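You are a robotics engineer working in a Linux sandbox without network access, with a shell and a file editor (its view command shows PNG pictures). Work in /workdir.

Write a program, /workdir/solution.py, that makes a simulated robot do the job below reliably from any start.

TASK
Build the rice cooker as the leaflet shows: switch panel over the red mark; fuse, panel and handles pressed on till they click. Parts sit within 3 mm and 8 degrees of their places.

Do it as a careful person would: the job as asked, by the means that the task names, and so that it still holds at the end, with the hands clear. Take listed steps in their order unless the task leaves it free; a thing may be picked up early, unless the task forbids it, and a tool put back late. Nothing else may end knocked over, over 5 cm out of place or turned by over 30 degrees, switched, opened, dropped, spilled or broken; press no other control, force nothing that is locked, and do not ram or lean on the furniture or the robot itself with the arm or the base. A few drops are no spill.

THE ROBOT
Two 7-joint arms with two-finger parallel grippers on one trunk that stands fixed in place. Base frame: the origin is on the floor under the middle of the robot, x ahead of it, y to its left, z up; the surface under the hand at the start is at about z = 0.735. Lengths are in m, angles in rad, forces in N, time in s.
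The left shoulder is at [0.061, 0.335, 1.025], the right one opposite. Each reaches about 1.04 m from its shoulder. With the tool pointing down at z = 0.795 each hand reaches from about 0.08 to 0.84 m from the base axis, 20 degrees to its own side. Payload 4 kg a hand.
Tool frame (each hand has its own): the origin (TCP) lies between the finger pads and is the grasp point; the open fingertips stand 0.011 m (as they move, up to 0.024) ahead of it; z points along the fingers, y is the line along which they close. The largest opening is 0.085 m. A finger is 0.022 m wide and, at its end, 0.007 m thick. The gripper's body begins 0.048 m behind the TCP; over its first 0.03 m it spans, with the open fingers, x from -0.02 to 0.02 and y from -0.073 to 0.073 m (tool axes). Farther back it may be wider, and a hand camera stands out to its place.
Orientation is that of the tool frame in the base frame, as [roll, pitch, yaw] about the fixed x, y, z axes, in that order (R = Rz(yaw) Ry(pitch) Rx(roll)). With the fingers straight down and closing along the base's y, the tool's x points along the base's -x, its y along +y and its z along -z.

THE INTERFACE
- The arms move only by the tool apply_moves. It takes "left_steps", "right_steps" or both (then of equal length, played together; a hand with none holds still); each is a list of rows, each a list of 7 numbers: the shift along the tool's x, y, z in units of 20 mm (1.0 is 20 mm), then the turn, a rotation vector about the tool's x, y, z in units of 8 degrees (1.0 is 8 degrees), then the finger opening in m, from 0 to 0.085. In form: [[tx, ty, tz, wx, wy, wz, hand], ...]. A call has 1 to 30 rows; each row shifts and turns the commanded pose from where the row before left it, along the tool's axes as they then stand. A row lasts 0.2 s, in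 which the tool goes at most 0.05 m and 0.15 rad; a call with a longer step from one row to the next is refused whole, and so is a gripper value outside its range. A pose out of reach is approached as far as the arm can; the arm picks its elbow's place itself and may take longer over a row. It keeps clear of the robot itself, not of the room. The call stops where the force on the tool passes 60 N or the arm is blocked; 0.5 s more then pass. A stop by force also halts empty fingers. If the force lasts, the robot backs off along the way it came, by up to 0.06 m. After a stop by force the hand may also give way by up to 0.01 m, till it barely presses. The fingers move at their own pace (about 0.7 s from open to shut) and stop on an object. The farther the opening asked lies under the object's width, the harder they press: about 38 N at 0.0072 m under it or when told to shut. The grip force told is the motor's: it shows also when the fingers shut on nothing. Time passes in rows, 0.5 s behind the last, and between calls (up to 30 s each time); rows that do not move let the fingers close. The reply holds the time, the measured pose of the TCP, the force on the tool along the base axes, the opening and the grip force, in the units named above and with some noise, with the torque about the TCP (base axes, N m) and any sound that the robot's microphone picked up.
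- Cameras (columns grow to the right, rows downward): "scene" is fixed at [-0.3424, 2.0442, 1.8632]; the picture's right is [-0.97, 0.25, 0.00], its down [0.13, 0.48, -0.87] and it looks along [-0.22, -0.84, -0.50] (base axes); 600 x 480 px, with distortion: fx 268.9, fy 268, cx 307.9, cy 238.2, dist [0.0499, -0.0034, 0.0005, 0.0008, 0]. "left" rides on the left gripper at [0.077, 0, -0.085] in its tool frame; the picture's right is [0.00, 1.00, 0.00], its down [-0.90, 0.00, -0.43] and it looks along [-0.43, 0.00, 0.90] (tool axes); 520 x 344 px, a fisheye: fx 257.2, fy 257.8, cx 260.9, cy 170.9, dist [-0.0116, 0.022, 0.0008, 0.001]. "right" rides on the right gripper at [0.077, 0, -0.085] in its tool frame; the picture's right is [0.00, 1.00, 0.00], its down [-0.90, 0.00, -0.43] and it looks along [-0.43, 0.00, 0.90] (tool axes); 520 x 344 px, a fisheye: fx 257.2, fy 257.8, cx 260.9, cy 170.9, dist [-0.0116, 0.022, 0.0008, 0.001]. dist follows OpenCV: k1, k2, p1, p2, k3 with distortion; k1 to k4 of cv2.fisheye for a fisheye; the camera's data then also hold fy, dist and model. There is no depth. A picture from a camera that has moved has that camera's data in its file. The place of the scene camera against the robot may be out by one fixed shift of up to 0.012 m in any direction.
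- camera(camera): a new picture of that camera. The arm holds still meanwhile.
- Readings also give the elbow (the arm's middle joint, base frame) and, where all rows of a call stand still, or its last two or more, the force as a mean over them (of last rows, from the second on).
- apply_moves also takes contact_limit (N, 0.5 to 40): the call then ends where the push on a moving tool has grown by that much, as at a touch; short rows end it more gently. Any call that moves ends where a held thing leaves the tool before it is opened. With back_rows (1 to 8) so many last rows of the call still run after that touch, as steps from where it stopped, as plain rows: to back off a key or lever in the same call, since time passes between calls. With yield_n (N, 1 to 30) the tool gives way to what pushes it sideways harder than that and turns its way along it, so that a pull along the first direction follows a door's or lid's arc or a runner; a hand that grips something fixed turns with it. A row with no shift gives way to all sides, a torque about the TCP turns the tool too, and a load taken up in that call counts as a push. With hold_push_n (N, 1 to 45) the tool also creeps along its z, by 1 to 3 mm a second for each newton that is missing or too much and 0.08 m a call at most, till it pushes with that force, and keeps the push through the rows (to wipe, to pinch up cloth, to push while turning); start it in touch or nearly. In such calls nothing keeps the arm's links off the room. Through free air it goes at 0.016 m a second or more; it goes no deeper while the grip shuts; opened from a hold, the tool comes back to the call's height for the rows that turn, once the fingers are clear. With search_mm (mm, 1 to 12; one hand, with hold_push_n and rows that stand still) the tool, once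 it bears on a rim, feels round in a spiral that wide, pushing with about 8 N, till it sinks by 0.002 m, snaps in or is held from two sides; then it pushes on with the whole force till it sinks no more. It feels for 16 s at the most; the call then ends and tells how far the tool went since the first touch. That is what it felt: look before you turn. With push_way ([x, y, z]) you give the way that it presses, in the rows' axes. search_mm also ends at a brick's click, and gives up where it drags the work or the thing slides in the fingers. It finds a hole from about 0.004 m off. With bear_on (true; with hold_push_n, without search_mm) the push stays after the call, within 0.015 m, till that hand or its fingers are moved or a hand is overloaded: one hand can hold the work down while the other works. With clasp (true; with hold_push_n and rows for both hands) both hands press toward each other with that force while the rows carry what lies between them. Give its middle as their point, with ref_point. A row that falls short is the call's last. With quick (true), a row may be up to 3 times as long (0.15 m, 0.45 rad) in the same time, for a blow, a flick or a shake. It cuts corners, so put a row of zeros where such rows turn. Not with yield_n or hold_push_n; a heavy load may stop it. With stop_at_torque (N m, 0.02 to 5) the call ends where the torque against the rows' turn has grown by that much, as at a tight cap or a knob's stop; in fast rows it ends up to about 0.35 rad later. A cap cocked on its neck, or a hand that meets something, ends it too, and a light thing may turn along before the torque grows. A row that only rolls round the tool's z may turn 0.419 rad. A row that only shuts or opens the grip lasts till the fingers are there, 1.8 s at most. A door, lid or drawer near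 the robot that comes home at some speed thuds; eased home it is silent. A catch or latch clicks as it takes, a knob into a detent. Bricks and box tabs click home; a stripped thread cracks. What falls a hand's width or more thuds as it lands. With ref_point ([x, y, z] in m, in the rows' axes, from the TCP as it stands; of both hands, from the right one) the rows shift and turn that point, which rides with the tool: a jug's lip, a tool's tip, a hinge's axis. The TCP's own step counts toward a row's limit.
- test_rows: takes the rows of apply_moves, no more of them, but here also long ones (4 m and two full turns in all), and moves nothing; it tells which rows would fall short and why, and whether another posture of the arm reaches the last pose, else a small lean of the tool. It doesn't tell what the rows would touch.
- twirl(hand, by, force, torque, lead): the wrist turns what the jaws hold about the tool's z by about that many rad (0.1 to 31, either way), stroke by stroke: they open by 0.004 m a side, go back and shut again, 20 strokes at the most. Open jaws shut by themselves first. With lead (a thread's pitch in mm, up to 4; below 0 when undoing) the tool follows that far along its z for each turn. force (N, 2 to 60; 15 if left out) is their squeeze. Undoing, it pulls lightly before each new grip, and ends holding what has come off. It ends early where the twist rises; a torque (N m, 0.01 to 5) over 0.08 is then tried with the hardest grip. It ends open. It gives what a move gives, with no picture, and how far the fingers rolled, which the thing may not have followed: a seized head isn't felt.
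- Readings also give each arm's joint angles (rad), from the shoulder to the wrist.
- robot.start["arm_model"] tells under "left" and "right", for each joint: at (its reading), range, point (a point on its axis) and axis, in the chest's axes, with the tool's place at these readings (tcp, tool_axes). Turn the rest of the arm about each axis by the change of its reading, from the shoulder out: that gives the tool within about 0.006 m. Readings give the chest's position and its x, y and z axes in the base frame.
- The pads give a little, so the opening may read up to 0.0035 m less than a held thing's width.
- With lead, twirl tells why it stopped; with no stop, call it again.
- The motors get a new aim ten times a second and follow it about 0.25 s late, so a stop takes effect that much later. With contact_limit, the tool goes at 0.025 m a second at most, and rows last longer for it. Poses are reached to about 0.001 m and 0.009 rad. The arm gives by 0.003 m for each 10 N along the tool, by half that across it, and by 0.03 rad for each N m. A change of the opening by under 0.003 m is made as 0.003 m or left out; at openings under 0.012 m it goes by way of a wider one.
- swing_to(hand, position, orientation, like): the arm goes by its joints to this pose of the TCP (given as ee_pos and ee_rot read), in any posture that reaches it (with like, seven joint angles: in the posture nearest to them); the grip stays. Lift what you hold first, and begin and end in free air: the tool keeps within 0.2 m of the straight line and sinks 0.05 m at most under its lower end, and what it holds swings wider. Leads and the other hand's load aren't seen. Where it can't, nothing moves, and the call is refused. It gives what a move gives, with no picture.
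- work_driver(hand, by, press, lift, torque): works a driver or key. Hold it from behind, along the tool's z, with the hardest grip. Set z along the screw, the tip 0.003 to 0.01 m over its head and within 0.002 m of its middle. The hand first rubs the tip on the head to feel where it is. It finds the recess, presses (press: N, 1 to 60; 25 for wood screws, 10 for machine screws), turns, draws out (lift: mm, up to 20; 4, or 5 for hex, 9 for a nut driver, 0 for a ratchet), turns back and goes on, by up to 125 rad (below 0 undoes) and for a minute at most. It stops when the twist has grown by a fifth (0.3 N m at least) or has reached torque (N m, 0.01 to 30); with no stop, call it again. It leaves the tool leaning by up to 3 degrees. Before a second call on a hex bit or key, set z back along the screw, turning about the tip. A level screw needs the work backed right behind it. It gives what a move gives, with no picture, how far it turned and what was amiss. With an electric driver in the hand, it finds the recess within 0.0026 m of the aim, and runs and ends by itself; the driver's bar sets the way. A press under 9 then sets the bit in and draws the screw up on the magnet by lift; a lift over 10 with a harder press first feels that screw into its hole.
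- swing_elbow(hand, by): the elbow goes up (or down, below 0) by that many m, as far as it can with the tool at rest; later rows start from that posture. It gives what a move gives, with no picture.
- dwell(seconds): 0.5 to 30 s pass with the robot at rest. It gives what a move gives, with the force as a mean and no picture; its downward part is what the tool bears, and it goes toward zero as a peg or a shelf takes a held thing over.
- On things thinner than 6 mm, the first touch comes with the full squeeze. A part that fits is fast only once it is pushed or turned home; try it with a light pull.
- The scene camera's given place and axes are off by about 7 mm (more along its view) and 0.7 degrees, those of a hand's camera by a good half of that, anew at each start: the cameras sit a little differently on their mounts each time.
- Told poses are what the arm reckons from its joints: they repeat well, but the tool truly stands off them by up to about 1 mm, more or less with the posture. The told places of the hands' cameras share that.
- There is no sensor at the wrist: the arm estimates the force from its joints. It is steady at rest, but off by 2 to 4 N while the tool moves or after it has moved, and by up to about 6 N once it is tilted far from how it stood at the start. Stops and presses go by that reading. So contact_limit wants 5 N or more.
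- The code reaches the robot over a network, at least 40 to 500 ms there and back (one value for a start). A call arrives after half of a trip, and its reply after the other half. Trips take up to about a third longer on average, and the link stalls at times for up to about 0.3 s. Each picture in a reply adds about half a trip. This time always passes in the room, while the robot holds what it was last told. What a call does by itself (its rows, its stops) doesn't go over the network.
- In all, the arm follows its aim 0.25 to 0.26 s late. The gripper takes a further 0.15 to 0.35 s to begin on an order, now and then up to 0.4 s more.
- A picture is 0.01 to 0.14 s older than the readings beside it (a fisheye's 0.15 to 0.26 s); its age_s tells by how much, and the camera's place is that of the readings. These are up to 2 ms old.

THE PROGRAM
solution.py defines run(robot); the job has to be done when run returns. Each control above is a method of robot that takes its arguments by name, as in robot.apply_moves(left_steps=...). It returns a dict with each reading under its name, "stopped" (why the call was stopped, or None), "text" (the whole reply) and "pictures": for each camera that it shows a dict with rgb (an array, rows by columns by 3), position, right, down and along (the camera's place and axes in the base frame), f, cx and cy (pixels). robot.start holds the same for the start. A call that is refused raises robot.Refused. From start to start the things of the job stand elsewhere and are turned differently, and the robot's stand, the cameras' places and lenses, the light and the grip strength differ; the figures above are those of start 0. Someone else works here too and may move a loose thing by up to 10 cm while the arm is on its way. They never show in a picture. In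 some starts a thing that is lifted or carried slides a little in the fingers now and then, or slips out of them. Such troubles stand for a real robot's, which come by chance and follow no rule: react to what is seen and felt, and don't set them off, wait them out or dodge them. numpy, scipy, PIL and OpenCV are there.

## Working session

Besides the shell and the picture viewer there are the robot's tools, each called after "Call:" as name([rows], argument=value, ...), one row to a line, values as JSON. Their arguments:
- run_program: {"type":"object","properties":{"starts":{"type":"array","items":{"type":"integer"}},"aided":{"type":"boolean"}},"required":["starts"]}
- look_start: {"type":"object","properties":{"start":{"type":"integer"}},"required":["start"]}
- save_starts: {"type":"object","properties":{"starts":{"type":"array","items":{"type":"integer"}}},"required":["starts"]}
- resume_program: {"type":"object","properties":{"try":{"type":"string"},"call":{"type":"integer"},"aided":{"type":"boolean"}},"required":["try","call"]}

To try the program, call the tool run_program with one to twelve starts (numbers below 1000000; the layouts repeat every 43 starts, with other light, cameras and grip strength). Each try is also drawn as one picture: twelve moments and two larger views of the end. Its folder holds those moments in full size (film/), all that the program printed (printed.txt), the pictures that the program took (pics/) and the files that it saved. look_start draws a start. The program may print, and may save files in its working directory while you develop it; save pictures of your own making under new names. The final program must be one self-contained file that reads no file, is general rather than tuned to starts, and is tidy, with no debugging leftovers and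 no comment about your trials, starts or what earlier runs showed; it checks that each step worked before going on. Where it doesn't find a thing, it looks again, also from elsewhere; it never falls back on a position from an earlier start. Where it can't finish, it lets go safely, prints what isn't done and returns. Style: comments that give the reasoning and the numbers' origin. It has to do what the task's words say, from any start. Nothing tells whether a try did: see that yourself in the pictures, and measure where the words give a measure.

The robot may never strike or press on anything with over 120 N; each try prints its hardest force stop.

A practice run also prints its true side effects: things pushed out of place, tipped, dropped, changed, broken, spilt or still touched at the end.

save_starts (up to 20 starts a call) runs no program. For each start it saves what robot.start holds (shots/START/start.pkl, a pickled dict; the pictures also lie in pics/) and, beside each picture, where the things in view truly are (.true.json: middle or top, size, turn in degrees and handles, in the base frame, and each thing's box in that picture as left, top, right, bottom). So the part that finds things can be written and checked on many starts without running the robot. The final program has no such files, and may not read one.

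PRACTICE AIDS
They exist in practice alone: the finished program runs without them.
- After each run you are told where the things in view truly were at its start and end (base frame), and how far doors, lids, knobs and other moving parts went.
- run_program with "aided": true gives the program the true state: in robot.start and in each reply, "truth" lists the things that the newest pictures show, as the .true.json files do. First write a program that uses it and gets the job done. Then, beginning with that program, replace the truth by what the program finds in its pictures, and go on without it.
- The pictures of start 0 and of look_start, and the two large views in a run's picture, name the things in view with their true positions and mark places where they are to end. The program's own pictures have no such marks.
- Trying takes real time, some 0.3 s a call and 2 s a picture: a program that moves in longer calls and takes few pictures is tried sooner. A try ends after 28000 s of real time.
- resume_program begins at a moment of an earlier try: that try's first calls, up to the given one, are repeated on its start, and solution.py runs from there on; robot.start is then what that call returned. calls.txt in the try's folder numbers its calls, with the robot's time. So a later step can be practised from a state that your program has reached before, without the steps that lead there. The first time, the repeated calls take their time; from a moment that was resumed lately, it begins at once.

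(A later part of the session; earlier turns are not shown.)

```bash
cd /workdir && sed -n 1,420p src/p5_job.py
```

```text
# ---------------------------------------------------------------- the job

class Step:
    """A part's seat in the frame of its host, from how far above it is lined up, and how far it
    has to slide down by itself because the fingers cannot follow (all in mm)."""

    def __init__(self, kind, host, x=0, y=0, z=0, degrees=0, hover=28, drop=0, clicks=False):
        self.kind, self.host, self.clicks = kind, host, clicks
        self.seat = frame(np.array([x, y, z]) * MM, turn(degrees * DEG * Z))
        self.hover, self.drop = hover * MM, drop * MM


# The order of the leaflet.
STEPS = [
    *[Step(POST, BASE, *pin, 8) for pin in PIN_CIRCLE],
    Step(FUSE, BASE, *SOCKET, 8, clicks=True),
    Step(LEVER, BASE, z=8, hover=32),
    Step(SPRING, BASE, z=16),
    Step(PLATE, BASE, z=19.7),
    Step(SENSOR, BASE, z=28, drop=5),
    SHELL_STEP := Step(SHELL, BASE, z=16, hover=40),
    *[Step(HANDLE, SHELL, side * SIDE_BLADE, 0, SIDE_LEDGE + 2.3, 90, clicks=True) for side in (1, -1)],
    Step(PANEL, SHELL, 0, -FRONT_BLADE, FRONT_LEDGE + 2, hover=32, clicks=True),
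    Step(POT, SHELL, z=23, hover=90, drop=6),
    Step(LID, SHELL, z=105, hover=45),
]

# Where the right hand looks from (x and y from the mat's middle in mm, heading in degrees);
# the left hand does so in mirror image. Every part shows in three or more pictures of a round.
LOOKOUTS = [[(-140, -195, 90), (10, 5, 90), (-70, -45, 180), (10, -175, 270)],
            [(-200, -100, 140), (-40, -230, 170), (70, -90, 225), (-150, -20, 250)]]
GIVE = 0.9 * MM                               # of the pads, while they press a part on something
SIDEWAYS = 1 * MM                             # what arm, pads and shell give together for a newton
HOME = 4.2 * MM     # the arm backs off a touch by up to 3 mm; the shallowest seat is 6 mm deep
# Where a part is tried if it stays on the rim of its seat: along the tool's x and y, nearest
# first, in three rounds. The seats have 0.5 mm of play or more, so a grid of 0.9 mm finds them.
GRID = sorted((0.9 * MM * np.array([x, y]) for x in range(-3, 4) for y in range(-2, 3)
               if x * x + 2 * y * y < 10), key=np.linalg.norm)
TRIALS = [GRID[:1], GRID[:9], GRID[9:]]
# The task allows 3 mm. The errors of plate, shell, pot and lid add up, so each gets a quarter.
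SEATED, CENTRED = 2.6 * MM, 0.75 * MM
NEAR = 9 * MM                                 # a part that is nearer to its seat may be in it
HOST_DOUBT = np.r_[2 * MM, 2 * MM, 0, 0, 0, 1 * DEG]      # of the pose of the base or the shell
TRIES = 7                                     # for each step


def nearest_seat(thing, step, host):
    """Of the poses in which the thing sits right, the one nearest to its own; in the host's frame."""
    return min((step.seat @ alike for alike in step.kind.alike),
               key=lambda seat: apart(host.pose @ seat, thing.pose)[1])


class Job:
    """Both hands, what they know of the bench, and the work on it."""

    def __init__(self, robot):
        self.left, self.right = self.hands = [Hand(robot, side) for side in ("left", "right")]
        self.bench = Bench(self.hands)
        self.planner, self.around = Planner(self.bench), self.bench.around
        self.rounds = 0                                   # of pictures of the whole bench
        self.troubles = Counter()                         # for each step
        self.handled = set()                              # the kinds that a hand has had hold of

    def all(self, kind):
        return [thing for thing in self.bench.things if thing.kind is kind]

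    def the(self, kind):
        if not self.all(kind):
            raise Trouble(f"the {kind.name} is not in sight")
        return self.all(kind)[0]

    def steps_left(self):
        return [step for step in STEPS if not any(thing.step is step for thing in self.bench.things)]

    # ------------------------------------------------------------ getting about

    def travel(self, hand, goal, feeling=False):
        """The hand never stands just where the plan had it, so the margins may have to shrink.
        Near a joint's limit the robot can still help itself with its elbow."""
        for spare, berth in ((SPARE, WIDE_BERTH), (0.05, 12 * MM), (-0.3, 6 * MM)):
            way = self.bench.way(hand, hand.aim, hand.angles, goal, max(hand.asked, hand.opening),
                                 hand.load, hand.hold, spare, berth)
            if way:
                break
            hand.lift_elbow(20 * MM)
        else:
            raise Trouble(f"the {hand.side} hand has no clear way")
        for leg in way[0]:
            hand.play(leg, feeling)

    def park(self, hand):
        if apart(hand.aim, self.bench.home(hand))[0] > 10 * MM:
            self.travel(hand, self.bench.home(hand))

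    def use(self, hand):
        """Only one hand is over the work at a time."""
        self.park(self.left if hand is self.right else self.right)

    def limber(self, hand):
        """Bring an empty arm into its best posture. A twisted one is swung back high before the
        trunk and far from the wall, because the tool may stray by 0.2 m meanwhile."""
        if np.any(hand.plain_posture() != hand.angles):
            self.use(hand)
            high = frame(hand.chain.shoulder * (1, 0.4, 1) + 0.36 * X, hand.aim[:3, :3])
            hand.ease_to(hand.chain.drawn_in(raised(hand.aim, high[2, 3] - hand.aim[2, 3])), PACE)
            hand.ease_to(high, PACE)
            hand.untwist()
            print("  limber", np.round(hand.angles, 2))  #dev
        hand.lift_elbow()

    def approach(self, hand, goal, opening):
        """Bring an empty hand down to the goal, after a look from above, and take a picture.
        It feels its way down, since someone may have put something there unseen."""
        self.use(hand)
        hand.asked = opening
        self.travel(hand, hand.chain.drawn_in(raised(goal, max(BENCH_Z + OVER_ALL - goal[2, 3], 0))))
        self.check_loose_things(hand.look())
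        self.travel(hand, goal, feeling=True)
        hand.ease_to(goal)
        return hand.look()

    # ------------------------------------------------------------ looking over the bench

    def find_bench(self):
        """The blue mat tells where the work lies; the hands rise until they see enough of it."""
        for _ in range(3):
            mat = find_mat([hand.shot for hand in self.hands])
            if mat is not None:
                return self.bench.furnish(mat)
            for hand in self.hands:
                hand.ease_to(hand.chain.drawn_in(raised(hand.aim, 60 * MM)))
                hand.look()
        raise Trouble("the work mat is not in sight")

    def look_around(self):
        shots = []
        self.limber(self.left)
        for hand, side in ((self.right, 1), (self.left, -1)):
            self.use(hand)
            hand.asked = OPEN
            for x, y, heading in LOOKOUTS[self.rounds % len(LOOKOUTS)]:
                self.limber(hand)
                self.travel(hand, hand.chain.drawn_in(self.bench.above(x, side * y, 240, side * heading)))
                shots.append(hand.look())
        self.rounds += 1
        return shots

    def take_stock(self):
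        """Look over the whole bench: forget what is no longer in its place, find what is missing.
        While something stays missing, more pictures are taken from elsewhere."""
        bench = self.bench
        if not bench.furniture:
            self.find_bench()
        shots = [hand.look() if self.rounds else hand.shot for hand in self.hands]
        for enough in (CERTAIN, CONVINCING):
            shots += self.look_around()
            if not bench.things:
                pads = [find_pads(hand.eye, shots) for hand in self.hands]
                for kind in LARGE:
                    bench.things += candidates(kind, 1, bench.corners, BENCH_Z, shots, self.around(None))
                calibrate(bench.things, shots, bench.furniture, pads)
                mat = find_mat(shots)
                bench.furnish(bench.mat if mat is None else mat)
            bench.things = [thing for thing in bench.things if self.still_there(thing, shots)]
            for kind in COUNTS:
                if len(self.all(kind)) < COUNTS[kind]:
                    self.search(kind, shots, enough)
            if len(bench.things) == sum(COUNTS.values()):
                return

    def still_there(self, thing, shots):
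        """What is built so far stays in the model. Its outermost part tells where it stands."""
        shots, others = nearest(shots, thing, 5), self.around(thing)
        if not (thing.host or any(other.host is thing for other in others)):
            fit = settle(thing, shots, others, 3 * MM, 3 * DEG)
            print("   still", thing.kind.name, np.round(fit, 2))  #dev
            return fit.share > CERTAIN
        if thing.kind is (SHELL if any(shell.host for shell in self.all(SHELL)) else BASE):
            before, swings = thing.pose, np.arange(-18, 19, 3) * DEG
            # A knock shifts it by a little; someone else may move it by up to 100 mm.
            for shifts in (np.linspace(-36, 36, 41) * MM, np.linspace(-108, 108, 81) * MM):
                fit = refit(thing, shots, others, HOST_DOUBT, {0: shifts, 1: shifts, 5: swings})
                if fit.share > CONVINCING:
                    break
            note("still", thing, fit, before, shots[0])  #dev
            if thing.host:                                # it has taken the base along
                after, thing.pose = thing.pose, before
                thing.host.pose = after @ inverse(before) @ thing.host.pose
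        return True

    def landings(self, kind, shots):
        """Where a part may have come to lie if it was dropped over the work."""
        step, others = self.steps_left()[0], self.around(None)
        for other in others:
            corners = [other.middle[:2] - 0.1, other.middle[:2] + 0.1]
            if kind in LARGE and kind is step.kind and other.kind is step.host:
                yield from candidates(kind, 2, corners, (other.pose @ step.seat)[2, 3], shots, [])
            elif kind not in LARGE and other.kind in FLOORS:
                floor = other.pose[2, 3] + FLOORS[other.kind]
                yield from candidates(kind, 2, corners, floor, shots, others)

    def search(self, kind, shots, enough):
        """Find the missing parts of this kind: those that fit best, if they fit well enough."""
        others, step, dropped = self.around(None), self.steps_left()[0], kind in self.handled
        # A few more candidates are fitted than parts are missing, and yet more at a second look.
        count = COUNTS[kind] - len(self.all(kind)) + (1 if kind in LARGE else 7 if self.rounds > 1 else 2)
        found = list(candidates(kind, count, self.bench.corners, BENCH_Z, shots, others))
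        if dropped and kind is LEVER:                     # on its edge, it looks much the same from afar
            found += [Thing(kind, resting(kind, *flat.middle[:2], 0, flat.pose[:3, :3] @ ON_EDGE))
                      for flat in found]
        found += self.landings(kind, shots) if dropped else []
        seated = [Thing(kind, host.pose @ step.seat) for host in self.all(step.host)
                  if dropped and kind is step.kind]
        shares = {thing: fit_found(thing, shots, others, dropped) for thing in found + seated}
        print("  search", kind.name, [(round(float(shares[t]), 2), *np.round(t.middle / MM).astype(int).tolist(), round(np.arccos(np.clip(t.pose[2, 2], -1, 1)) / DEG)) for t in sorted(shares, key=shares.get)[:-5:-1]]) if self.rounds > 1 else 0  #dev
        for thing in sorted(shares, key=shares.get, reverse=True):
            # What lies in or on the work overlaps it in the model, so it needs the better proof.
            if any(collide(thing, other) for other in self.bench.things):
                proven = ((thing in seated or kind in LARGE) and shares[thing] > CERTAIN
                          and has_colour(thing, shots, others)
                          and not only_look_alike(thing, shots, others))
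            else:
                proven = shares[thing] > (CERTAIN if thing in seated else enough)
            if proven and len(self.all(kind)) < COUNTS[kind]:
                self.bench.things.append(thing)
                found_note(thing, shares[thing])  #dev

    def check_loose_things(self, shot):
        """Someone may have moved a part into the hand's way; it is then missing from its place."""
        seen = []  #dev
        for thing in self.bench.things:
            # Only what is near enough and in plain sight can be judged from one picture.
            near = np.linalg.norm(thing.middle - shot.place) < 0.25 + 2 * thing.kind.reach
            in_sight = shot.shows(carry(thing.pose, thing.kind.core), self.around(thing)).mean()
            if not thing.host and near and in_sight > (0.4 if thing.kind in LARGE else 0.9):
                with supposing(thing, thing.pose):
                    fit = refine([thing], [shot], self.around(thing), ON_BENCH / 2)
                seen.append(f"{thing.kind.name.split()[-1]} {fit.share:.2f}/{fit.count}")  #dev
                if fit.count > 30 and fit.share < CONVINCING / 2:
                    raise Trouble(f"the {thing.kind.name} is not where it was")
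        print("  check", ", ".join(x for x in seen if float(x.split()[1][:4]) < 0.6), f"({len(seen)})")  #dev

    # ------------------------------------------------------------ looking closely

    def look_at(self, thing, normal):
        """A picture of a small thing's face with this normal, as close and as square as can be;
        or None. The hand stands beside the line of sight."""
        points = carry(thing.pose, thing.kind.skin)
        points = points[points @ normal > (points @ normal).max() - 2 * MM]
        views = [(unit(np.r_[polar(1, bearing), slope]), bearing * DEG, distance * MM + thing.kind.reach)
                 for bearing in range(0, 360, 20) for slope in (0.85, 1.4)
                 for distance in (115, 145, 180, 230)]
        hands = sorted(self.hands, key=lambda hand: np.linalg.norm(hand.aim[:3, 3] - thing.middle))
        for out, bearing, distance in sorted(views, key=lambda view: -view[0] @ normal / view[2]):
            for hand, twist, lean in itertools.product(hands, (45, -45, 85, -85), (15, 0)):
                axes = tool_axes(bearing + twist * DEG, lean * DEG * unit(np.cross(Z, out)))
                tool = frame(thing.middle + distance * out - axes @ CAMERA, axes)
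                if (out @ normal > 0.45 and hand.chain.leeway(tool) > 0
                        and hand.imagine(tool).shows(points, self.around(thing)).mean() > 0.95
                        and self.bench.gap(hand, [tool], hand_balls(OPEN)) > 10 * MM
                        and self.bench.way(hand, hand.aim, hand.angles, tool, OPEN)):
                    return self.approach(hand, tool, OPEN)
        return None

    def look_down(self, thing, heading):
        """A picture from above with all of a large thing's rim in it; or None."""
        for hand, aside in itertools.product((self.right, self.left), (0, 30, -30, 60, -60)):
            axes = tool_axes((heading + aside) * DEG)
            tool = frame(carry(thing.pose, thing.kind.high * Z) + axes @ (-20 * MM, 0, -90 * MM), axes)
            if hand.chain.leeway(tool) > 0 and self.bench.way(hand, hand.aim, hand.angles, tool, OPEN):
                return self.approach(hand, tool, OPEN)
        return None

    def read_faces(self, thing):
        """Look at a block from the sides that may bear its marks until it is clear how it lies.
        If it stays unclear, the likelier pose stands."""
        normals = [side * thing.pose[:3, :3] @ mark.normal for mark in thing.kind.marks for side in (1, -1)]
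        sightings = []
        for normal in sorted(normals, key=lambda normal: (abs(normal[2]) > 0.5, normal[0])):
            shot = None if thing.faces_known else self.look_at(thing, normal)
            if shot:
                self.locate(thing, shot)
                sightings.append((shot, thing.middle))
                thing.faces_known = read_faces(thing, sightings, self.around(thing)) > 0.5
                print("  faces", thing.faces_known, faces_truth(thing))  #dev

    def locate(self, thing, shot):
        """Fit a loose thing to a close picture."""
        before, others = thing.pose, self.around(thing)
        fit = settle(thing, [shot], others, 8 * MM, 8 * DEG)
        if apart(thing.pose, before)[0] > 5 * MM:         # the best fit may lie farther on
            fit = settle(thing, [shot], others, 12 * MM, 20 * DEG)
        note("loose", thing, fit, before, shot)  #dev
        if fit.count < PLENTY / 2:                        # a neighbour hides it
            thing.pose = before
        elif not borne_out(thing, fit, [shot], others):
            thing.pose = before
            raise Trouble(f"the {thing.kind.name} is not where it was")

    def refit_host(self, host, shot, screens=()):
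        """Fit the part that takes the next one; it slides easily on the mat."""
        before, shifts = host.pose, np.linspace(-12, 12, 21) * MM
        fit = refit(host, [shot], [*self.around(host), *screens], HOST_DOUBT,
                    {0: shifts, 1: shifts, 5: np.linspace(-6, 6, 9) * DEG})
        note("host", host, fit, before, shot)  #dev
        # With few samples, it takes three in four to rule out chance.
        if fit.share < (CONVINCING if fit.count > PLENTY else 0.75) or fit.count < PLENTY / 2:
            host.pose = before
            if fit.count > PLENTY:                        # else the load hides it
                raise Trouble(f"the {host.kind.name} is not where it was")

    def refit_load(self, hand, shot):
        """A large or long load may have swung or slid in its grip. A small one is mostly hidden
        by the fingers, but they centre it."""
        thing, axes = hand.load, shot.tool[:3, :3]
        before = thing.pose = shot.tool @ hand.hold
        if thing.kind not in LARGE + [PANEL]:
            note("load", thing, refine([thing], [shot], self.around(thing), np.r_[0, 0.7 * MM, 0, 0, 0, 0.7 * DEG], axes, reaches=(3, 2, 1.5)), before, shot, axes)  #dev
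            thing.pose = before  #dev
            return
        spans = {2: np.arange(-2, 11) * MM, 4: np.arange(-9, 10, 3) * DEG,
                 5: [0] if thing.kind.round else np.arange(-10, 11, 2) * DEG}
        doubt = np.r_[1.5 * MM, 1 * MM, 1.5 * MM, 2 * DEG, 2 * DEG, 1 * DEG]
        fit = refit(thing, [shot], self.around(thing), doubt, spans, axes)
        if fit.share < CERTAIN:                           # a wide swing about the fingertips
            thing.pose, swings = before, np.arange(-16, 17, 2) * DEG
            fit = refit(thing, [shot], self.around(thing), doubt, {2: spans[2], 3: swings, 4: swings[::2]},
                        axes, carry(shot.tool, tip_ahead(hand.width) * Z))
        note("load", thing, fit, before, shot, axes)  #dev
        if fit.share < CONVINCING or fit.count < PLENTY / 2:
            thing.pose = before
            if fit.count >= PLENTY / 2:                   # else the fingers hide it
                raise Trouble(f"the {thing.kind.name} is not in the fingers as it was taken")
        hand.hold = inverse(shot.tool) @ thing.pose

    def slide(self, hand, shot):
        """How far the load seems to have slid down between the pads; 1 mm is within the error."""
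        thing, held = hand.load, shot.tool @ hand.hold
        with supposing(thing, held):
            sweep(thing, [shot], self.around(thing), {2: np.arange(0, -thing.kind.bite - MM / 2, -MM)})
            print("  slide", round((held[2, 3] - thing.pose[2, 3]) / MM))  #dev
            length = held[2, 3] - thing.pose[2, 3]
        return length if length > 1.5 * MM else 0

    def sits(self, thing, host, seat, shot):
        """Whether the picture shows the thing in its seat. Seen at a slant, a part that has stayed
        too high seems shifted as well."""
        self.refit_host(host, shot)
        thing.pose = host.pose @ seat
        doubt = np.r_[2 * MM, 2 * MM, 0, 0, 0, 0 if thing.kind.round else 3 * DEG]
        shifts, swings = np.linspace(-6, 6, 11) * MM, np.linspace(-15, 15, 13) * DEG
        fit = refit(thing, [shot], self.around(thing), doubt,
                    {0: shifts, 1: shifts, 5: [0] if thing.kind.round else swings})
        note("seat", thing, fit, host.pose @ seat, shot)  #dev
        off, twist = apart(thing.pose, host.pose @ seat)
        if only_look_alike(thing, [shot], self.around(thing)):
            thing.faces_known = False
            return False
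        seen = fit.share > CERTAIN
        if thing.kind is SPRING:
            seen = fit.share > CONVINCING and on_its_pin(thing, shot)
        return seen and off < SEATED and twist < 5 * DEG

    # ------------------------------------------------------------ taking and giving

    def take(self, move):
        """Look, grip and lift. The fingers are asked 8 mm too far, which gives their full force."""
        thing, hand, grip = move.thing, move.hand, move.grip
        self.locate(thing, self.approach(hand, raised(thing.pose @ grip.pose, HOVER), grip.opening))
        pick = thing.pose @ grip.pose
        if self.bench.gap(hand, [pick], hand_balls(grip.opening), thing) < -2 * MM:
            raise Trouble(f"the {thing.kind.name} lies too near its neighbour for this grip")
        hand.ease_to(raised(pick, 30 * MM))
        hand.sink_to(pick[2, 3], 3 * MM)
        if hand.pose[2, 3] > pick[2, 3] + 3.5 * MM:       # nearer, they have only grazed the bench
            raise Trouble(f"the fingers met something over the {thing.kind.name}")
        hand.grip(grip.width - 8 * MM)
        hand.width, hand.origin = grip.width, thing.pose
        if not hand.holds():
            raise Trouble(f"the fingers did not close on the {thing.kind.name}")
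        self.handled.add(thing.kind)
        thing.faces_known = not thing.kind.marks          # wherever it ends, they are read anew
        hand.load, hand.hold = thing, inverse(hand.pose) @ raised(thing.pose, GIVE)
        hand.hold[1, 3] -= (hand.hold @ grip.pose)[1, 3]  # the fingers have centred it
        hand.ease_to(raised(pick, 20 * MM), 4 * MM)
        self.refit_load(hand, hand.look())

    def let_go(self, hand):
        """The fingers open just enough, and fully only once they are clear of everything."""
        thing, hand.load = hand.load, None
        hand.grip(hand.opening + thing.kind.release)
        closing = hand.aim[:3, 1]                         # the fingers rise along their pads
        hand.ease_to(frame(HOVER * unit(Z - closing * closing[2])) @ hand.aim)
        if self.bench.gap(hand, [hand.aim], hand_balls(OPEN), thing) > 5 * MM:
            hand.grip(OPEN)

    def lower(self, hand, goal):
        """Lower the load slowly, so that the parts' chamfers have time to guide it.
        Returns how far it stays above the goal."""
        height = (goal @ inverse(hand.hold))[2, 3]
        hand.sink_to(height - GIVE, 1.1 * MM)
        print("  lower", round((hand.pose[2, 3] - height) / MM, 1), bool(hand.stopped))  #dev
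        return hand.pose[2, 3] - height

    def set_down(self, hand, goal):
        thing = hand.load
        self.travel(hand, raised(goal @ inverse(hand.hold), HOVER))
        hand.play([hand.aim] * 2)
        self.refit_load(hand, hand.look())
        hand.ease_to(raised(goal @ inverse(hand.hold), 14 * MM))
        self.lower(hand, goal)
        self.let_go(hand)
        if np.abs(goal[2, :3]).max() < np.cos(20 * DEG):
            self.bench.things.remove(thing)
            raise Trouble(f"the {thing.kind.name} had to be toppled")
        thing.pose = goal
        self.locate(thing, hand.look())
```

```bash
cd /workdir && sed -n 420,730p src/p5_job.py
```

```text
    def shift(self, move):
        """Carry a part to another place on the bench."""
        tell(move, False)  #dev
        self.take(move)
        self.set_down(move.hand, move.goal)

    def push_clear(self, thing):
        """Push a part that no grip gets at into the open. It turns on the way, so it has to be
        looked for afterwards."""
        hand, poses = self.planner.push(thing) or (None, None)
        if hand:
            print("  push clear", hand.side, np.round(poses[0][:3, 3] / MM), np.round(poses[-1][:3, 3] / MM), np.round(heading_and_lean(poses[0])[1] / DEG))  #dev
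            self.approach(hand, poses[0] @ frame(-BACK * Z), 0)
            with suppress(Trouble):
                hand.ease_to(poses[0])
                hand.play(poses, feeling=True)
            hand.ease_to(hand.aim @ frame(-BACK * Z))

    def insert(self, hand, step, host, seat):
        """Line the load up over its seat and lower it until it is home. The chamfers are too
        blunt to guide a gripped part, so where it stays on the rim it is lifted and tried aside."""
        def over_seat(height):
            return raised(host.pose @ seat @ inverse(hand.hold), step.drop + height)

        # The panel comes down 3 mm from the shell: if it had swung, its foot would catch the rim.
        if step.kind is PANEL:
            self.travel(hand, hand.chain.drawn_in(over_seat(SHELL.high[2] + WIDE_BERTH)))
            hand.play([hand.aim] * 2)
            self.refit_load(hand, hand.look())
        self.travel(hand, over_seat(step.hover))
        hand.clicked = False
        for trials in TRIALS:
            hand.ease_to(over_seat(step.hover))
            shot = hand.look()
            self.refit_load(hand, shot)
            self.refit_host(host, shot)
            slide = 0 if trials is TRIALS[0] else self.slide(hand, shot)
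            height = step.hover - 4 * MM
            for trial in trials:
                hand.ease_to(frame(hand.aim[:3, :2] @ trial * (1, 1, 0)) @ over_seat(height))
                left = self.lower(hand, raised(host.pose @ seat, step.drop))
                if left < HOME + slide or hand.clicked:
                    print("  trial", np.round(trial / MM, 1)) if trials is not TRIALS[0] else 0  #dev
                    return
                height = left + 3 * MM
                hand.ease_to(raised(hand.aim, 3 * MM), 3 * MM)
            hand.ease_to(raised(hand.aim, 7 * MM), 3 * MM)
        raise Trouble(f"the {step.kind.name} does not go into its seat")

    def press_home(self, hand, host):
        """Press ever harder until it clicks; such catches take up to 30 N. The ledges overhang the
        base, so there the push leans inward by 0.3 of its force, or the cooker would tip."""
        start, inward = hand.aim, unit((host.middle - hand.load.middle) * (1, 1, 0)) * (host.kind is SHELL)
        for force in (14, 18, 22, 27, 32, 38):
            if not hand.clicked:
                hand.push(force, frame(0.3 * force * SIDEWAYS * inward) @ start)
                print("  push", force, hand.clicked)  #dev
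        hand.push(TOUCH, start)
        if not hand.clicked:
            raise Trouble(f"the {hand.load.kind.name} does not click")

    def seat(self, move, step, host):
        """Carry a part to its seat. Returns whether it is done; pot and lid still need centring."""
        tell(move, True)  #dev
        thing, hand = move.thing, move.hand
        seat = inverse(host.pose) @ raised(move.goal, -step.drop)
        if host.kind is SHELL:                            # once in the hand, the part hides its seat
            above = raised(move.goal @ move.grip.pose, HOVER)
            self.refit_host(host, self.approach(hand, above, move.grip.opening))
        self.take(move)
        self.insert(hand, step, host, seat)
        if step.clicks:
            self.press_home(hand, host)
        self.let_go(hand)
        thing.pose = host.pose @ seat
        if step.clicks:
            return True
        return self.sits(thing, host, seat, hand.look()) and step.kind not in (POT, LID)

    def shove(self, thing, way, length):
        """Push a seated thing this far with the side of the shut fingers, if a hand gets there.
        On the far side of the work it may have to lean, fingertips outward, to reach."""
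        def start():
            # Leaning over the knob, the fingers meet its upper edge first.
            early = (thing.kind.high[2] - height) * np.tan(lean) if radius < 0 else 0
            axes = tool_axes(heading, lean * np.sign(radius) * np.cross(way, Z))
            tip = thing.pose[:3, 3] + (radius - PAD - early - run_up) * way + height * Z
            return frame(tip - tip_ahead(0) * axes[:, 2], axes)

        (radius, height), run_up, along = SHOVES[thing.kind], 6 * MM, np.arctan2(way[1], way[0])
        for lean, heading, hand in itertools.product((0, 8 * DEG, 16 * DEG), (along, along + np.pi),
                                                     (self.right, self.left)):
            if self.planner.visit(hand, hand.aim, hand.angles, start(), HOVER, 0) is not None:
                shot = self.approach(hand, raised(start(), HOVER), 0)
                with suppress(Trouble):                   # a tipped shell fits badly from so near
                    self.refit_host(thing, shot)
                hand.ease_to(raised(start(), HOVER))
                hand.sink_to(start()[2, 3], 3 * MM)
                if not hand.stopped:
                    hand.ease_to(frame((run_up + length) * way) @ start(), 1.5 * MM)
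                    hand.ease_to(start())
                hand.ease_to(raised(start(), HOVER))
                print("  shove", hand.side, round(lean / DEG))  #dev
                return True
        return False

    def offset(self, thing, guide):
        """The level way from the thing's axis to the guide's. It is taken from two opposite
        sides, so that the errors of the camera and of the model's heights cancel."""
        ways = []
        for heading in (90, -90):
            shot = self.look_down(thing, heading)
            if shot:
                self.refit_host(thing, shot)
                self.refit_host(guide, shot, [Thing(brim, other.pose) for kind, brim in BRIMS.items()
                                              for other in self.all(kind)])
                ways.append((guide.pose - thing.pose)[:3, 3] * (1, 1, 0))
        if not ways:
            raise Trouble(f"the {thing.kind.name} cannot be seen from above")
        print("  centre", thing.kind.name, *np.round(np.array(ways)[:, :2] / MM, 1), np.round(np.mean(ways, axis=0)[:2] / MM, 1))  #dev
        return np.mean(ways, axis=0)

    def centre(self, thing, guide, allowed=CENTRED):
        """Push a thing that has play in its seat onto the guide's axis. Returns how far it stays off."""
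        off, lost = self.offset(thing, guide), 0.5 * MM   # so much of a push goes into the arm's give
        for _ in range(6):
            way, length = unit(off), np.linalg.norm(off)
            if length < allowed or not self.shove(thing, way, length + lost):
                break
            off = self.offset(thing, guide)
            lost = np.clip(lost + 0.6 * off @ way, -MM, 2.5 * MM)
        return np.linalg.norm(off)

    # ------------------------------------------------------------ the steps

    def turn_base(self):
        """With the red mark on the far side, the panel's seat is out of reach. The base is then
        lifted by its middle pin and turned by as little as will do, or else taken to a free spot."""
        def handy(pose):
            # The base may yet slide by some millimetres while the parts go in.
            with self.bench.without(self.bench.besides(shell)):
                with supposing(shell, frame(8 * MM * X) @ pose @ SHELL_STEP.seat):
                    return all(planner.within_reach(Thing(step.kind, shell.pose), shell.pose @ step.seat,
                                                    step.kind.release)
                               for step in STEPS if step.host is SHELL and step.clicks)

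        base, shell, planner = self.the(BASE), self.the(SHELL), self.planner
        if handy(base.pose):
            return
        turned = (base.pose @ spin(angle * DEG) for angle in sorted(range(-160, 181, 20), key=abs))
        moves = [planner.moves(base, [goal]) for goal in itertools.islice(filter(handy, turned), 3)]
        for move in itertools.chain(*moves, planner.set_downs(base, np.eye(3))):
            if handy(move.goal):
                return self.shift(move)

    def uncover(self, plate):
        """The plate has fallen on the work and may have knocked one of the tall parts askew. It is
        laid aside, and they count as loose until they have been seen in their seats again."""
        move = next(self.planner.set_downs(plate, levelled(plate.pose)), None)
        if move:
            self.shift(move)
            for part in self.all(POST) + self.all(SPRING):
                part.join(None, None, part.pose)
        return bool(move)

    def pluck(self, step, host):
        """A small round part that sits askew on its seat fits no model. So the fingers close there
        from wide apart, and lay on the bench what they get; the bare pins are under 10 mm wide."""
        thing = Thing(step.kind, raised(host.pose @ step.seat, step.drop + 3 * MM))
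        self.bench.things = self.bench.besides(*(other for other in self.all(step.kind) if not other.host))
        move = next(self.planner.set_downs(thing, np.eye(3)), None)
        if move:
            hand, pick = move.hand, thing.pose @ move.grip.pose
            self.approach(hand, raised(pick, HOVER), move.grip.opening + 14 * MM)
            hand.sink_to(pick[2, 3], 3 * MM)
            hand.grip(3 * MM)
            print("  pluck", hand.opening)  #dev
            if hand.opening > 10.5 * MM:
                self.bench.things.append(thing)
                hand.load, hand.hold = thing, inverse(move.grip.pose)
                hand.width, hand.origin = hand.opening, move.goal
                hand.ease_to(raised(pick, 20 * MM), 4 * MM)
                self.set_down(hand, move.goal)
        raise Trouble(f"the {step.kind.name} was not upright in its seat")

    def make_way_for_shell(self, seat):
        """The shell in its seat may bar the way to a handle or the panel: fetch those forward now."""
        for thing in self.all(HANDLE) + self.all(PANEL):
            self.read_faces(thing)
            for _ in range(3):
                with supposing(self.the(SHELL), seat):
                    if self.planner.liftable(thing, ROOMY):
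                        break
                move = (next(self.planner.set_downs(thing, levelled(thing.pose)), None)
                        or self.planner.clearing(thing, lambda: self.planner.liftable(thing)))
                if move:
                    self.shift(move)

    def mount(self, step):
        """Do one step of the leaflet, with the nearest part of its kind."""
        host = self.the(step.host)
        if step.kind is POST:
            self.turn_base()
        if step.kind is SHELL:
            self.make_way_for_shell(host.pose @ step.seat)
        seat = host.pose @ step.seat
        thing = min((thing for thing in self.all(step.kind) if not thing.host),
                    key=lambda thing: apart(thing.pose, seat)[0], default=None)
        if (step.kind in self.handled & {POST, SPRING, SENSOR} and self.troubles[step] in (2, 4)
                and (thing is None or apart(thing.pose, seat)[0] < 2 * NEAR)):
            self.pluck(step, host)
        if thing is None:
            raise Trouble(f"the {step.kind.name} is not in sight")
        if step.kind is PLATE and collide(thing, host) and apart(thing.pose, seat)[0] > NEAR:
            if self.uncover(thing):
                return
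        if step.host is SHELL and step.kind is not LID and apart(thing.pose, seat)[0] > NEAR:
            # Pressing may have tipped the shell onto the base's lip; a push toward the middle
            # drops it back. The last and finest look is taken before the pot hides the plate.
            snapshot(self, step)  #dev
            self.centre(host, self.the(PLATE), CENTRED if step.kind is POT else SEATED)
        for _ in range(8):
            snapshot(self, step)  #dev
            if self.advance(thing, step, host):
                return thing.join(host, step, host.pose @ nearest_seat(thing, step, host))
        raise Trouble(f"the {thing.kind.name} cannot be brought into position")

    def advance(self, thing, step, host):
        """Do the next thing that brings a part to its seat. Returns whether it is there."""
        for hand in self.hands:
            self.limber(hand)
        self.read_faces(thing)
        seat = nearest_seat(thing, step, host)
        off, twist = apart(thing.pose, host.pose @ seat)
        if off < NEAR and twist < 8 * DEG and abs(thing.pose[2, 2]) > np.cos(3 * DEG) and not step.clicks:
            if step.kind in (POT, LID):
                return self.centre(thing, host) < SEATED
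            # A second opinion, from elsewhere.
            shot = self.look_down(thing, 90) if step.kind in LARGE else self.look_at(thing, Z)
            if shot and self.sits(thing, host, seat, shot):
                return True
        seats = [raised(host.pose @ step.seat @ alike, step.drop) for alike in step.kind.alike]
        move = self.planner.next_move(thing, seats, step.hover)
        if move is None:
            self.push_clear(thing)
            raise Trouble(f"no grip could bring the {thing.kind.name} to its seat")
        if any(move.goal is seat for seat in seats):
            return self.seat(move, step, host)
        self.shift(move)
        return False

    def stand_clear(self, hand):
        """After a mishap: put back what the hand still holds, let go, and rise straight up."""
        thing, shut_on_something = hand.load, hand.opening > hand.asked + 2.5 * MM
        if thing and shut_on_something:
            put, hand.width = hand.origin @ inverse(hand.hold), hand.opening
            self.travel(hand, raised(put, HOVER))
            hand.sink_to(put[2, 3] - 3 * MM, 2 * MM)
            self.let_go(hand)
            thing.pose = hand.origin
        elif thing:
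            self.bench.things = self.bench.apart_from(thing)
            hand.load = None
        elif shut_on_something:
            hand.grip(hand.opening + 6 * MM)
        if hand.aim[2, 3] < BENCH_Z + OVER_ALL:
            hand.ease_to(hand.chain.drawn_in(raised(hand.aim, HOVER)))

    def build(self, mishaps):
        """Work through the leaflet. After a mishap the bench is looked over anew."""
        sure = bool(self.bench.things)
        while self.steps_left() and self.troubles[self.steps_left()[0]] < TRIES:
            step = self.steps_left()[0]
            try:
                if not sure:
                    for hand in self.hands:
                        self.stand_clear(hand)
                    self.take_stock()
                    sure = True
                else:
                    self.mount(step)
                    # The shell overhangs the base and hides what it comes down on.
                    sure = SHELL_STEP not in self.steps_left()[:1]
            except mishaps as mishap:
                print(f"{mishap}; looking again")
                self.troubles[step] += 1
                sure = False

    def withdraw(self, mishaps):
        """Leave the work with empty hands, well clear of it."""
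        for hand in self.hands:
            with suppress(*mishaps):
                self.stand_clear(hand)
            if hand.load:                                 # no way back: set it down right here
                with suppress(*mishaps):
                    hand.sink_to(BENCH_Z, 2 * MM)
                    self.let_go(hand)
        for hand in sorted(self.hands, key=lambda hand: -hand.aim[2, 3]) if self.bench.furniture else []:
            with suppress(*mishaps):
                self.park(hand)


def run(robot):
    job, mishaps = Job(robot), (Trouble, robot.Refused)
    job.build(mishaps)
    job.withdraw(mishaps)
    left = [step.kind.name for step in job.steps_left()]
    print("Not mounted: " + ", ".join(left) if left else "The rice cooker is built.")
```

```bash
cd /workdir && cat src/p2_vision.py && cat t110.py && cat ed.py && cat e37.py
```

```text
# ---------------------------------------------------------------- pictures

def sample(image, pixels, mode=cv2.INTER_LINEAR):
    return cv2.remap(image, pixels.astype(np.float32), None, mode, borderMode=cv2.BORDER_REPLICATE)


class Eye:
    """What is learnt about one hand's camera: how it really sits, and its colour cast."""

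    def __init__(self):
        self.error = np.zeros(6)      # shift and turn, in the camera's own axes
        self.gain = np.ones(3)


class Shot:
    """One fisheye picture of a hand camera. Its place is reckoned from the pose of the tool, not
    taken as told, so that what is seen and where the hand goes share the arm's errors."""

    def __init__(self, picture, eye, tool, opening):
        self.picture, self.eye, self.tool = picture, eye, tool
        self.rgb, self.lens = picture["rgb"], picture["dist"]
        self.focal = np.array([picture["f"], picture["fy"]])
        self.centre = np.array([picture["cx"], picture["cy"]])
        self.screens = [] if opening is None else hand_screens(opening)

    @property
    def pose(self):
        return self.tool @ MOUNT @ frame(self.eye.error[:3], turn(self.eye.error[3:]))

    @property
    def place(self):
        return self.pose[:3, 3]

    @cached_property
    def _light(self):
        """The square root evens out the contrast of edges in light and in shadow."""
        return cv2.GaussianBlur(np.sqrt(self.rgb.astype(np.float32) / 255 + 0.01), (0, 0), 0.6)

    @cached_property
    def _yellow(self):
        """The spring's coils glitter all over; only its hue shows where it ends."""
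        _, green, blue = cv2.split(cv2.GaussianBlur(np.float32(self.rgb * self.eye.gain + 10), (0, 0), 0.6))
        return np.dstack([0.3 * np.clip(np.log(green / blue), 0.05, 0.6)] * 3)

    def tones(self, kind):
        """The picture in which to look for the edges of this kind of part."""
        return self._yellow if kind.colour == "gold" else self._light

    def _stretch(self, angle):
        return 1 + sum(k * angle ** (2 * i + 2) for i, k in enumerate(self.lens))

    def project(self, points):
        local = carry(inverse(self.pose), points)
        off_axis = np.hypot(local[..., 0], local[..., 1]) + 1e-12
        angle = np.minimum(np.arctan2(off_axis, local[..., 2]), 1.6)
        scale = angle * self._stretch(angle) / off_axis
        return self.centre + self.focal * local[..., :2] * scale[..., None]

    def rays(self, pixels):
        flat = (pixels - self.centre) / self.focal
        angle = stretched = np.linalg.norm(flat, axis=-1)
        for _ in range(4):
            angle = stretched / self._stretch(angle)
        local = np.concatenate([unit(flat) * np.sin(angle)[..., None], np.cos(angle)[..., None]], -1)
        return local @ self.pose[:3, :3].T

    def covers(self, pixels):
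        """The picture's corners are black from 1.05 focal lengths on."""
        size = np.array(self.rgb.shape[1::-1])
        return (np.all((pixels > 4) & (pixels < size - 5), axis=-1)
                & (np.linalg.norm((pixels - self.centre) / self.focal, axis=-1) < 1.02))

    def free_run(self, rays, things):
        """How far the rays go before they meet the hand or one of the things."""
        eye, local = carry(inverse(self.tool), self.place), rays @ self.tool[:3, :3]
        return np.min([box.hit(eye, local) for box in self.screens]
                      + [thing.hit(self.place, rays) for thing in things], axis=0)

    def open_view(self, things):
        """A mask of the picture: 1 where neither the hand nor one of the things is in the way."""
        shape = self.rgb.shape[1::-1]
        grid = np.stack(np.meshgrid(*[np.arange(1.5, size, 4) for size in shape]), -1)
        pixels = grid.reshape(-1, 2)
        free = self.covers(pixels) & np.isinf(self.free_run(self.rays(pixels), things))
        return cv2.resize(free.reshape(grid.shape[:2]).astype(np.float32), shape)

    def shows(self, points, things):
        length = np.linalg.norm(points - self.place, axis=1)
        return (self.covers(self.project(points))
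                & (self.free_run(unit(points - self.place), things) > length - 0.5 * MM))

    def edges_of(self, thing, others):
        """The thing's edge samples that should be in sight, in its own frame."""
        kind, eye = thing.kind, carry(inverse(thing.pose), self.place)
        edges = np.vstack([kind.edges, *(tube.flanks(eye) for tube in kind.flanked),
                           *(kind.sole if thing.pose[2, 2] < 0.7 else [])])
        return edges[self.shows(carry(thing.pose, edges[:, :3]), [thing, *others])]

    def outline(self, pose, edges):
        """Pixels of the edge samples, and their normals (inward) in the picture."""
        pixels = self.project(carry(pose, edges[:, :3]))
        along = unit(self.project(carry(pose, edges[:, :3] + 0.1 * MM * edges[:, 3:6])) - pixels)
        return pixels, np.c_[along[:, 1], -along[:, 0]]

    def colour_at(self, points):
        return sample(self.rgb, self.project(points)[None])[0] * self.eye.gain


# ---------------------------------------------------------------- fitting a part's pose to its edges

FAINT = 0.025       # a step in tone over one pixel that stands clear of the cameras' grain

# The task gives about 4 mm, more along the view, and 0.4 degrees for a hand camera's mount.
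MOUNT_DOUBT = np.r_[3 * MM, 3 * MM, 5 * MM, [0.4 * DEG] * 3]

Fit = namedtuple("Fit", "share count")    # the share of the visible edge samples that were found
CONVINCING, CERTAIN = 0.4, 0.6            # a bare mat shows 0.1, a part in full light 0.8
PLENTY = 50                               # fewer samples than this may fit by chance
CLOSE = (5, 4, 3, 2, 1.5)                 # search widths in pixels for a close picture


def edge_strength(steps, polarity):
    """The strength of steps in tone (last axis: colours), nil where they go the wrong way."""
    wrong = polarity * steps.sum(-1) < 0
    return np.where(wrong, 0, np.linalg.norm(steps, axis=-1))


def snap(tones, pixels, normals, polarity, reach):
    """The strongest edge within reach of each pixel along its normal: offset and strength."""
    offsets = np.arange(-reach - 0.75, reach + 0.76, 0.25)
    path = pixels[:, None] + offsets[:, None] * normals[:, None]
    sideways = 0.7 * normals[:, None, ::-1] * (1, -1)
    profile = sum(sample(tones, path + k * sideways, cv2.INTER_CUBIC) for k in (-1, 0, 1)) / 3
    strength = edge_strength(profile[:, 4:] - profile[:, :-4], polarity[:, None])
    before, at, after = strength[:, :-2], strength[:, 1:-1], strength[:, 2:]
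    offsets = offsets[3:-3]
    # Only true peaks count, and of two alike the nearer one.
    rank = np.where((at >= before) & (at > after), at, 0) * np.exp(-0.5 * (offsets / reach) ** 2)
    best = np.arange(len(pixels)), rank.argmax(1)
    bend = before[best] - 2 * at[best] + after[best] - 1e-9
    shift = np.clip(0.5 * (before[best] - after[best]) / bend, -1, 1)
    return offsets[best[1]] + 0.25 * shift, np.where(rank[best] > 0, at[best], 0)


def with_riders(things, others):
    """The things and what is mounted on them, each with all that may hide it. The edges of
    what is mounted on a thing count as its own."""
    return [(thing, [other for other in things + others if other is not thing])
            for thing in things + [other for other in others if other.host in things]]


def sweep(thing, shots, others, spans, axes=np.eye(3), pivot=None):
    """Move the thing to the best of a grid of poses. spans: {degree of freedom: values}."""
    start, pivot = thing.pose, thing.middle if pivot is None else pivot
    steps = np.zeros((np.prod([len(values) for values in spans.values()]), 6))
    steps[:, list(spans)] = list(itertools.product(*spans.values()))
    score = np.zeros(len(steps))
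    turns, group = np.unique(steps[:, 3:], axis=0, return_inverse=True)
    for shot in shots:
        smooth = cv2.GaussianBlur(shot.tones(thing.kind), (0, 0), 0.7)
        slopes = [cv2.Sobel(smooth, -1, 1 - i, i, scale=1 / 8) for i in range(2)]
        for index, (part, screens) in itertools.product(range(len(turns)), with_riders([thing], others)):
            thing.pose = nudged(start, np.r_[0, 0, 0, turns[index]], axes, pivot)
            edges, members = shot.edges_of(part, screens), group.ravel() == index
            if len(edges):
                _, normals = shot.outline(part.pose, edges)
                shifts = steps[members, :3] @ axes.T
                pixels = shot.project(carry(part.pose, edges[:, :3]) + shifts[:, None])
                slope = sum(sample(slopes[i], pixels) * normals[:, i, None] for i in range(2))
                strength = edge_strength(slope, edges[:, 6])
                # A blank surface scores about 0.25, and so must an edge that is out of sight.
                score[members] += (strength / (strength + FAINT) - 0.25).sum(1)
    thing.pose = nudged(start, steps[score.argmax()], axes, pivot)


def refine(things, shots, others, doubt, axes=np.eye(3), reaches=(3, 2, 1.5, 1.5), pads=()):
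    """Least-squares fit of the things' poses to the edges near their outlines.

    doubt: how far off each of the six degrees of freedom (in these axes) may be; 0 holds it.
    pads: pictures of the open fingers; the mounts of these cameras are then fitted as well."""
    pairs = [(shot, thing, screens) for shot in shots for thing, screens in with_riders(things, others)]
    pairs += [(shot, Thing(PADS, shot.tool), []) for shot in pads]
    eyes = [shot.eye for shot in pads]
    starts, errors = [(thing.pose, thing.middle) for thing in things], [eye.error for eye in eyes]
    scale = np.array([doubt] * len(things) + [MOUNT_DOUBT] * len(eyes), float)
    free = np.nonzero(scale)

    def adopt(values):
        steps = np.zeros(scale.shape)
        steps[free] = values * scale[free]
        for thing, (start, pivot), step in zip(things, starts, steps):
            thing.pose = nudged(start, step, axes, pivot)
        for eye, error, step in zip(eyes, errors, steps[len(things):]):
            eye.error = error + step

    def misses():
        return np.concatenate([((shot.project(carry(thing.pose, points)) - found) * normals).sum(1)
                               for shot, thing, points, found, normals in matches])

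    values = np.zeros(len(free[0]))
    for reach in reaches:
        matches, strengths, worths = [], [], []
        for shot, thing, screens in pairs:
            edges = shot.edges_of(thing, screens)
            if len(edges):
                pixels, normals = shot.outline(thing.pose, edges)
                offset, strength = snap(shot.tones(thing.kind), pixels, normals, edges[:, 6], reach)
                matches.append((shot, thing, edges[:, :3], pixels + offset[:, None] * normals, normals))
                strengths.append(strength)
                # The pads alone are free of the arm's error of up to 1 mm, which a whole picture shares.
                worths.append(np.full(len(edges), 100 if thing.kind is PADS else 1))
        if not matches:
            return Fit(0, 0)
        strength, miss, slopes = np.concatenate(strengths), misses(), []
        for probe in np.eye(len(values)) * 1e-3:
            adopt(values + probe)
            slopes.append((misses() - miss) / 1e-3)
        slopes, change = np.reshape(slopes, (len(values), len(miss))).T, np.zeros(len(values))
        for _ in range(5):
            # Neighbouring samples err together, so each counts as good to one pixel only.
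            weight = np.concatenate(worths) * strength ** 2 / (strength ** 2 + (2 * FAINT) ** 2)
            weight = weight / (1 + ((miss + slopes @ change) / (reach / 3)) ** 2)
            change = -np.linalg.solve(slopes.T * weight @ slopes + np.eye(len(values)),
                                      slopes.T @ (weight * miss) + values)
        values = values + change
        adopt(values)
    return Fit(np.mean((np.abs(misses()) < 1.1) & (strength > FAINT)), len(strength))


def settle(thing, shots, others, shift=6 * MM, swing=6 * DEG):
    """Fit a thing that rests on something level and is within shift and swing of its pose."""
    kind = thing.kind
    upright_round = kind.round and abs(thing.pose[2, 2]) > 0.9
    slides = np.linspace(-shift, shift, 2 * int(np.ceil(shift / (1.2 * MM))) + 1)
    swings = np.linspace(-swing, swing, 2 * int(np.ceil(swing * kind.reach / (2.5 * MM))) + 1)
    sweep(thing, shots, others, {0: slides, 1: slides, 5: [0] if upright_round else swings})
    return refine([thing], shots, others, (3 * MM, 3 * MM, 0, 0, 0, 0 if upright_round else 5 * DEG))


def refit(thing, shots, others, doubt, spans, axes=np.eye(3), pivot=None):
    """Fit a thing from its pose, and in case it has slid, from the best of a grid of poses
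    (see sweep). That second fit counts only if it is clearly the better one."""
    start = thing.pose
    near, near_pose = refine([thing], shots, others, doubt, axes, CLOSE), thing.pose
    thing.pose = start
    sweep(thing, shots, others, spans, axes, pivot)
    wide = refine([thing], shots, others, doubt, axes, CLOSE)
    # Two standard errors of a share are one over the root of the count at the most.
    if wide.count > PLENTY and wide.share > max(near.share + wide.count ** -0.5, CERTAIN):
        return wide
    thing.pose = near_pose
    return near
from jl import *
import sys,os
from multiprocessing import Pool
def one(d):
    run,st=int(d[5:8]),int(d.split('start')[1])
    job,L,shots=job_at(run,st,0)
    R={'left':[],'right':[]};F={};H={'left':[],'right':[]}
    first=shots[:10]
    for hand in job.hands:
        own=[s for s in first if s.side==hand.side];v=[]
        for t in job.bench.things:
            if t.kind in LARGE:
                p0=t.pose
                f=refine([t],own,job.around(t),np.r_[3*MM,3*MM,3*MM,0,0,0],reaches=(3,2,1.5,1.5))
                v.append((t.pose-p0)[2,3]*1000 if f.count>100 and f.share>.6 else np.nan);t.pose=p0
        F[hand.side]=v
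    for s in shots:
        if s.call>400: break
        if s.tool[2,3]>.9 or not s.truth or len(R[s.side])>=12: continue
        T=[from_truth(t) for t in s.truth if t['name']=='rice cooker base']
        if not T or abs(T[0].middle[2]-.748)>.001 or any(t['name'] in('heating plate','rice cooker shell') and np.linalg.norm(np.subtract(t['centre'],T[0].middle))<.1 for t in s.truth): continue
        t=on_bench(T[0]);p0=t.pose
        if len(s.edges_of(t,[]))<150: continue
        f=refine([t],[s],[],np.r_[3*MM,3*MM,3*MM,0,0,2*DEG],reaches=(6,5,4,3,2,1.5))
        if f.share>.6: R[s.side].append((t.pose-p0)[2,3]*1000)
    return [(d,k,np.median(R[k]) if R[k] else np.nan,F[k],[t.kind.name for t in job.bench.things if t.kind in LARGE]) for k in R]
ds=[d for d in sorted(glob.glob('runs/04[2569]_*')+glob.glob('runs/05*')+glob.glob('runs/037*')) if os.path.exists(d+'/snaps.pkl')]
with Pool(2) as p: out=sum(p.map(one,ds),[])
pickle.dump(out,open('/tmp/z.pkl','wb'))
out=[o for o in out if len(o[3])==5 and o[4]==out[0][4]]
c=np.array([o[2] for o in out]);F=np.array([o[3] for o in out]);print(out[0][4],len(c))
print('close',np.nanmean(c),np.nanstd(c))
print('far',np.nanmean(F,0),np.nanstd(F,0),'diff sd',np.nanstd(F-c[:,None],0))
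m=np.nanmean(F-np.nanmean(F,0),1);print('mean',np.nanmean(np.nanmean(F,1)),np.nanstd(m),np.nanstd(m-c),'median',np.nanmean(np.nanmedian(F,1)),np.nanstd(np.nanmedian(F,1)-c))
for o,mm in zip(out,m):
    if abs(mm)>1 or abs(o[2]+.7)>1: print(o[0],o[1],round(o[2]+.7,1),round(mm,1),np.round(o[3],1))
def sub(path, old, new, count=1):
    s=open(path).read()
    assert s.count(old)>=1, (path, old[:60])
    assert count!=1 or s.count(old)==1, (path, old[:60], s.count(old))
    open(path,'w').write(s.replace(old,new))
def between(path, start, end, new):
    s=open(path).read(); a=s.index(start); b=s.index(end,a)
    open(path,'w').write(s[:a]+new+s[b:])
P0,P1,P2,P2B,P3,P4,P5=[f'/workdir/src/{n}.py' for n in 'p0_head p1_shapes p2_vision p2b_find p3_arm p4_plan p5_job'.split()]
from ed import *
sub(P4,'''        # What is mounted on the ignored thing goes where that goes.
        for thing in [other for other in self.around(ignore) if not ignore or other.host is not ignore] + idle:
''','''        for thing in self.apart_from(ignore) + self.furniture + idle:
''')
sub(P4,'''    def around(self, thing):
''','''    def apart_from(self, thing):
        """The parts that stay behind when this one is carried off."""
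        return [other for other in self.besides(thing) if not (thing and other.host is thing)]

    def around(self, thing):
''')
sub(P5,'''        elif thing:
            self.bench.things.remove(thing)
''','''        elif thing:
            self.bench.things = self.bench.apart_from(thing)
''')
```

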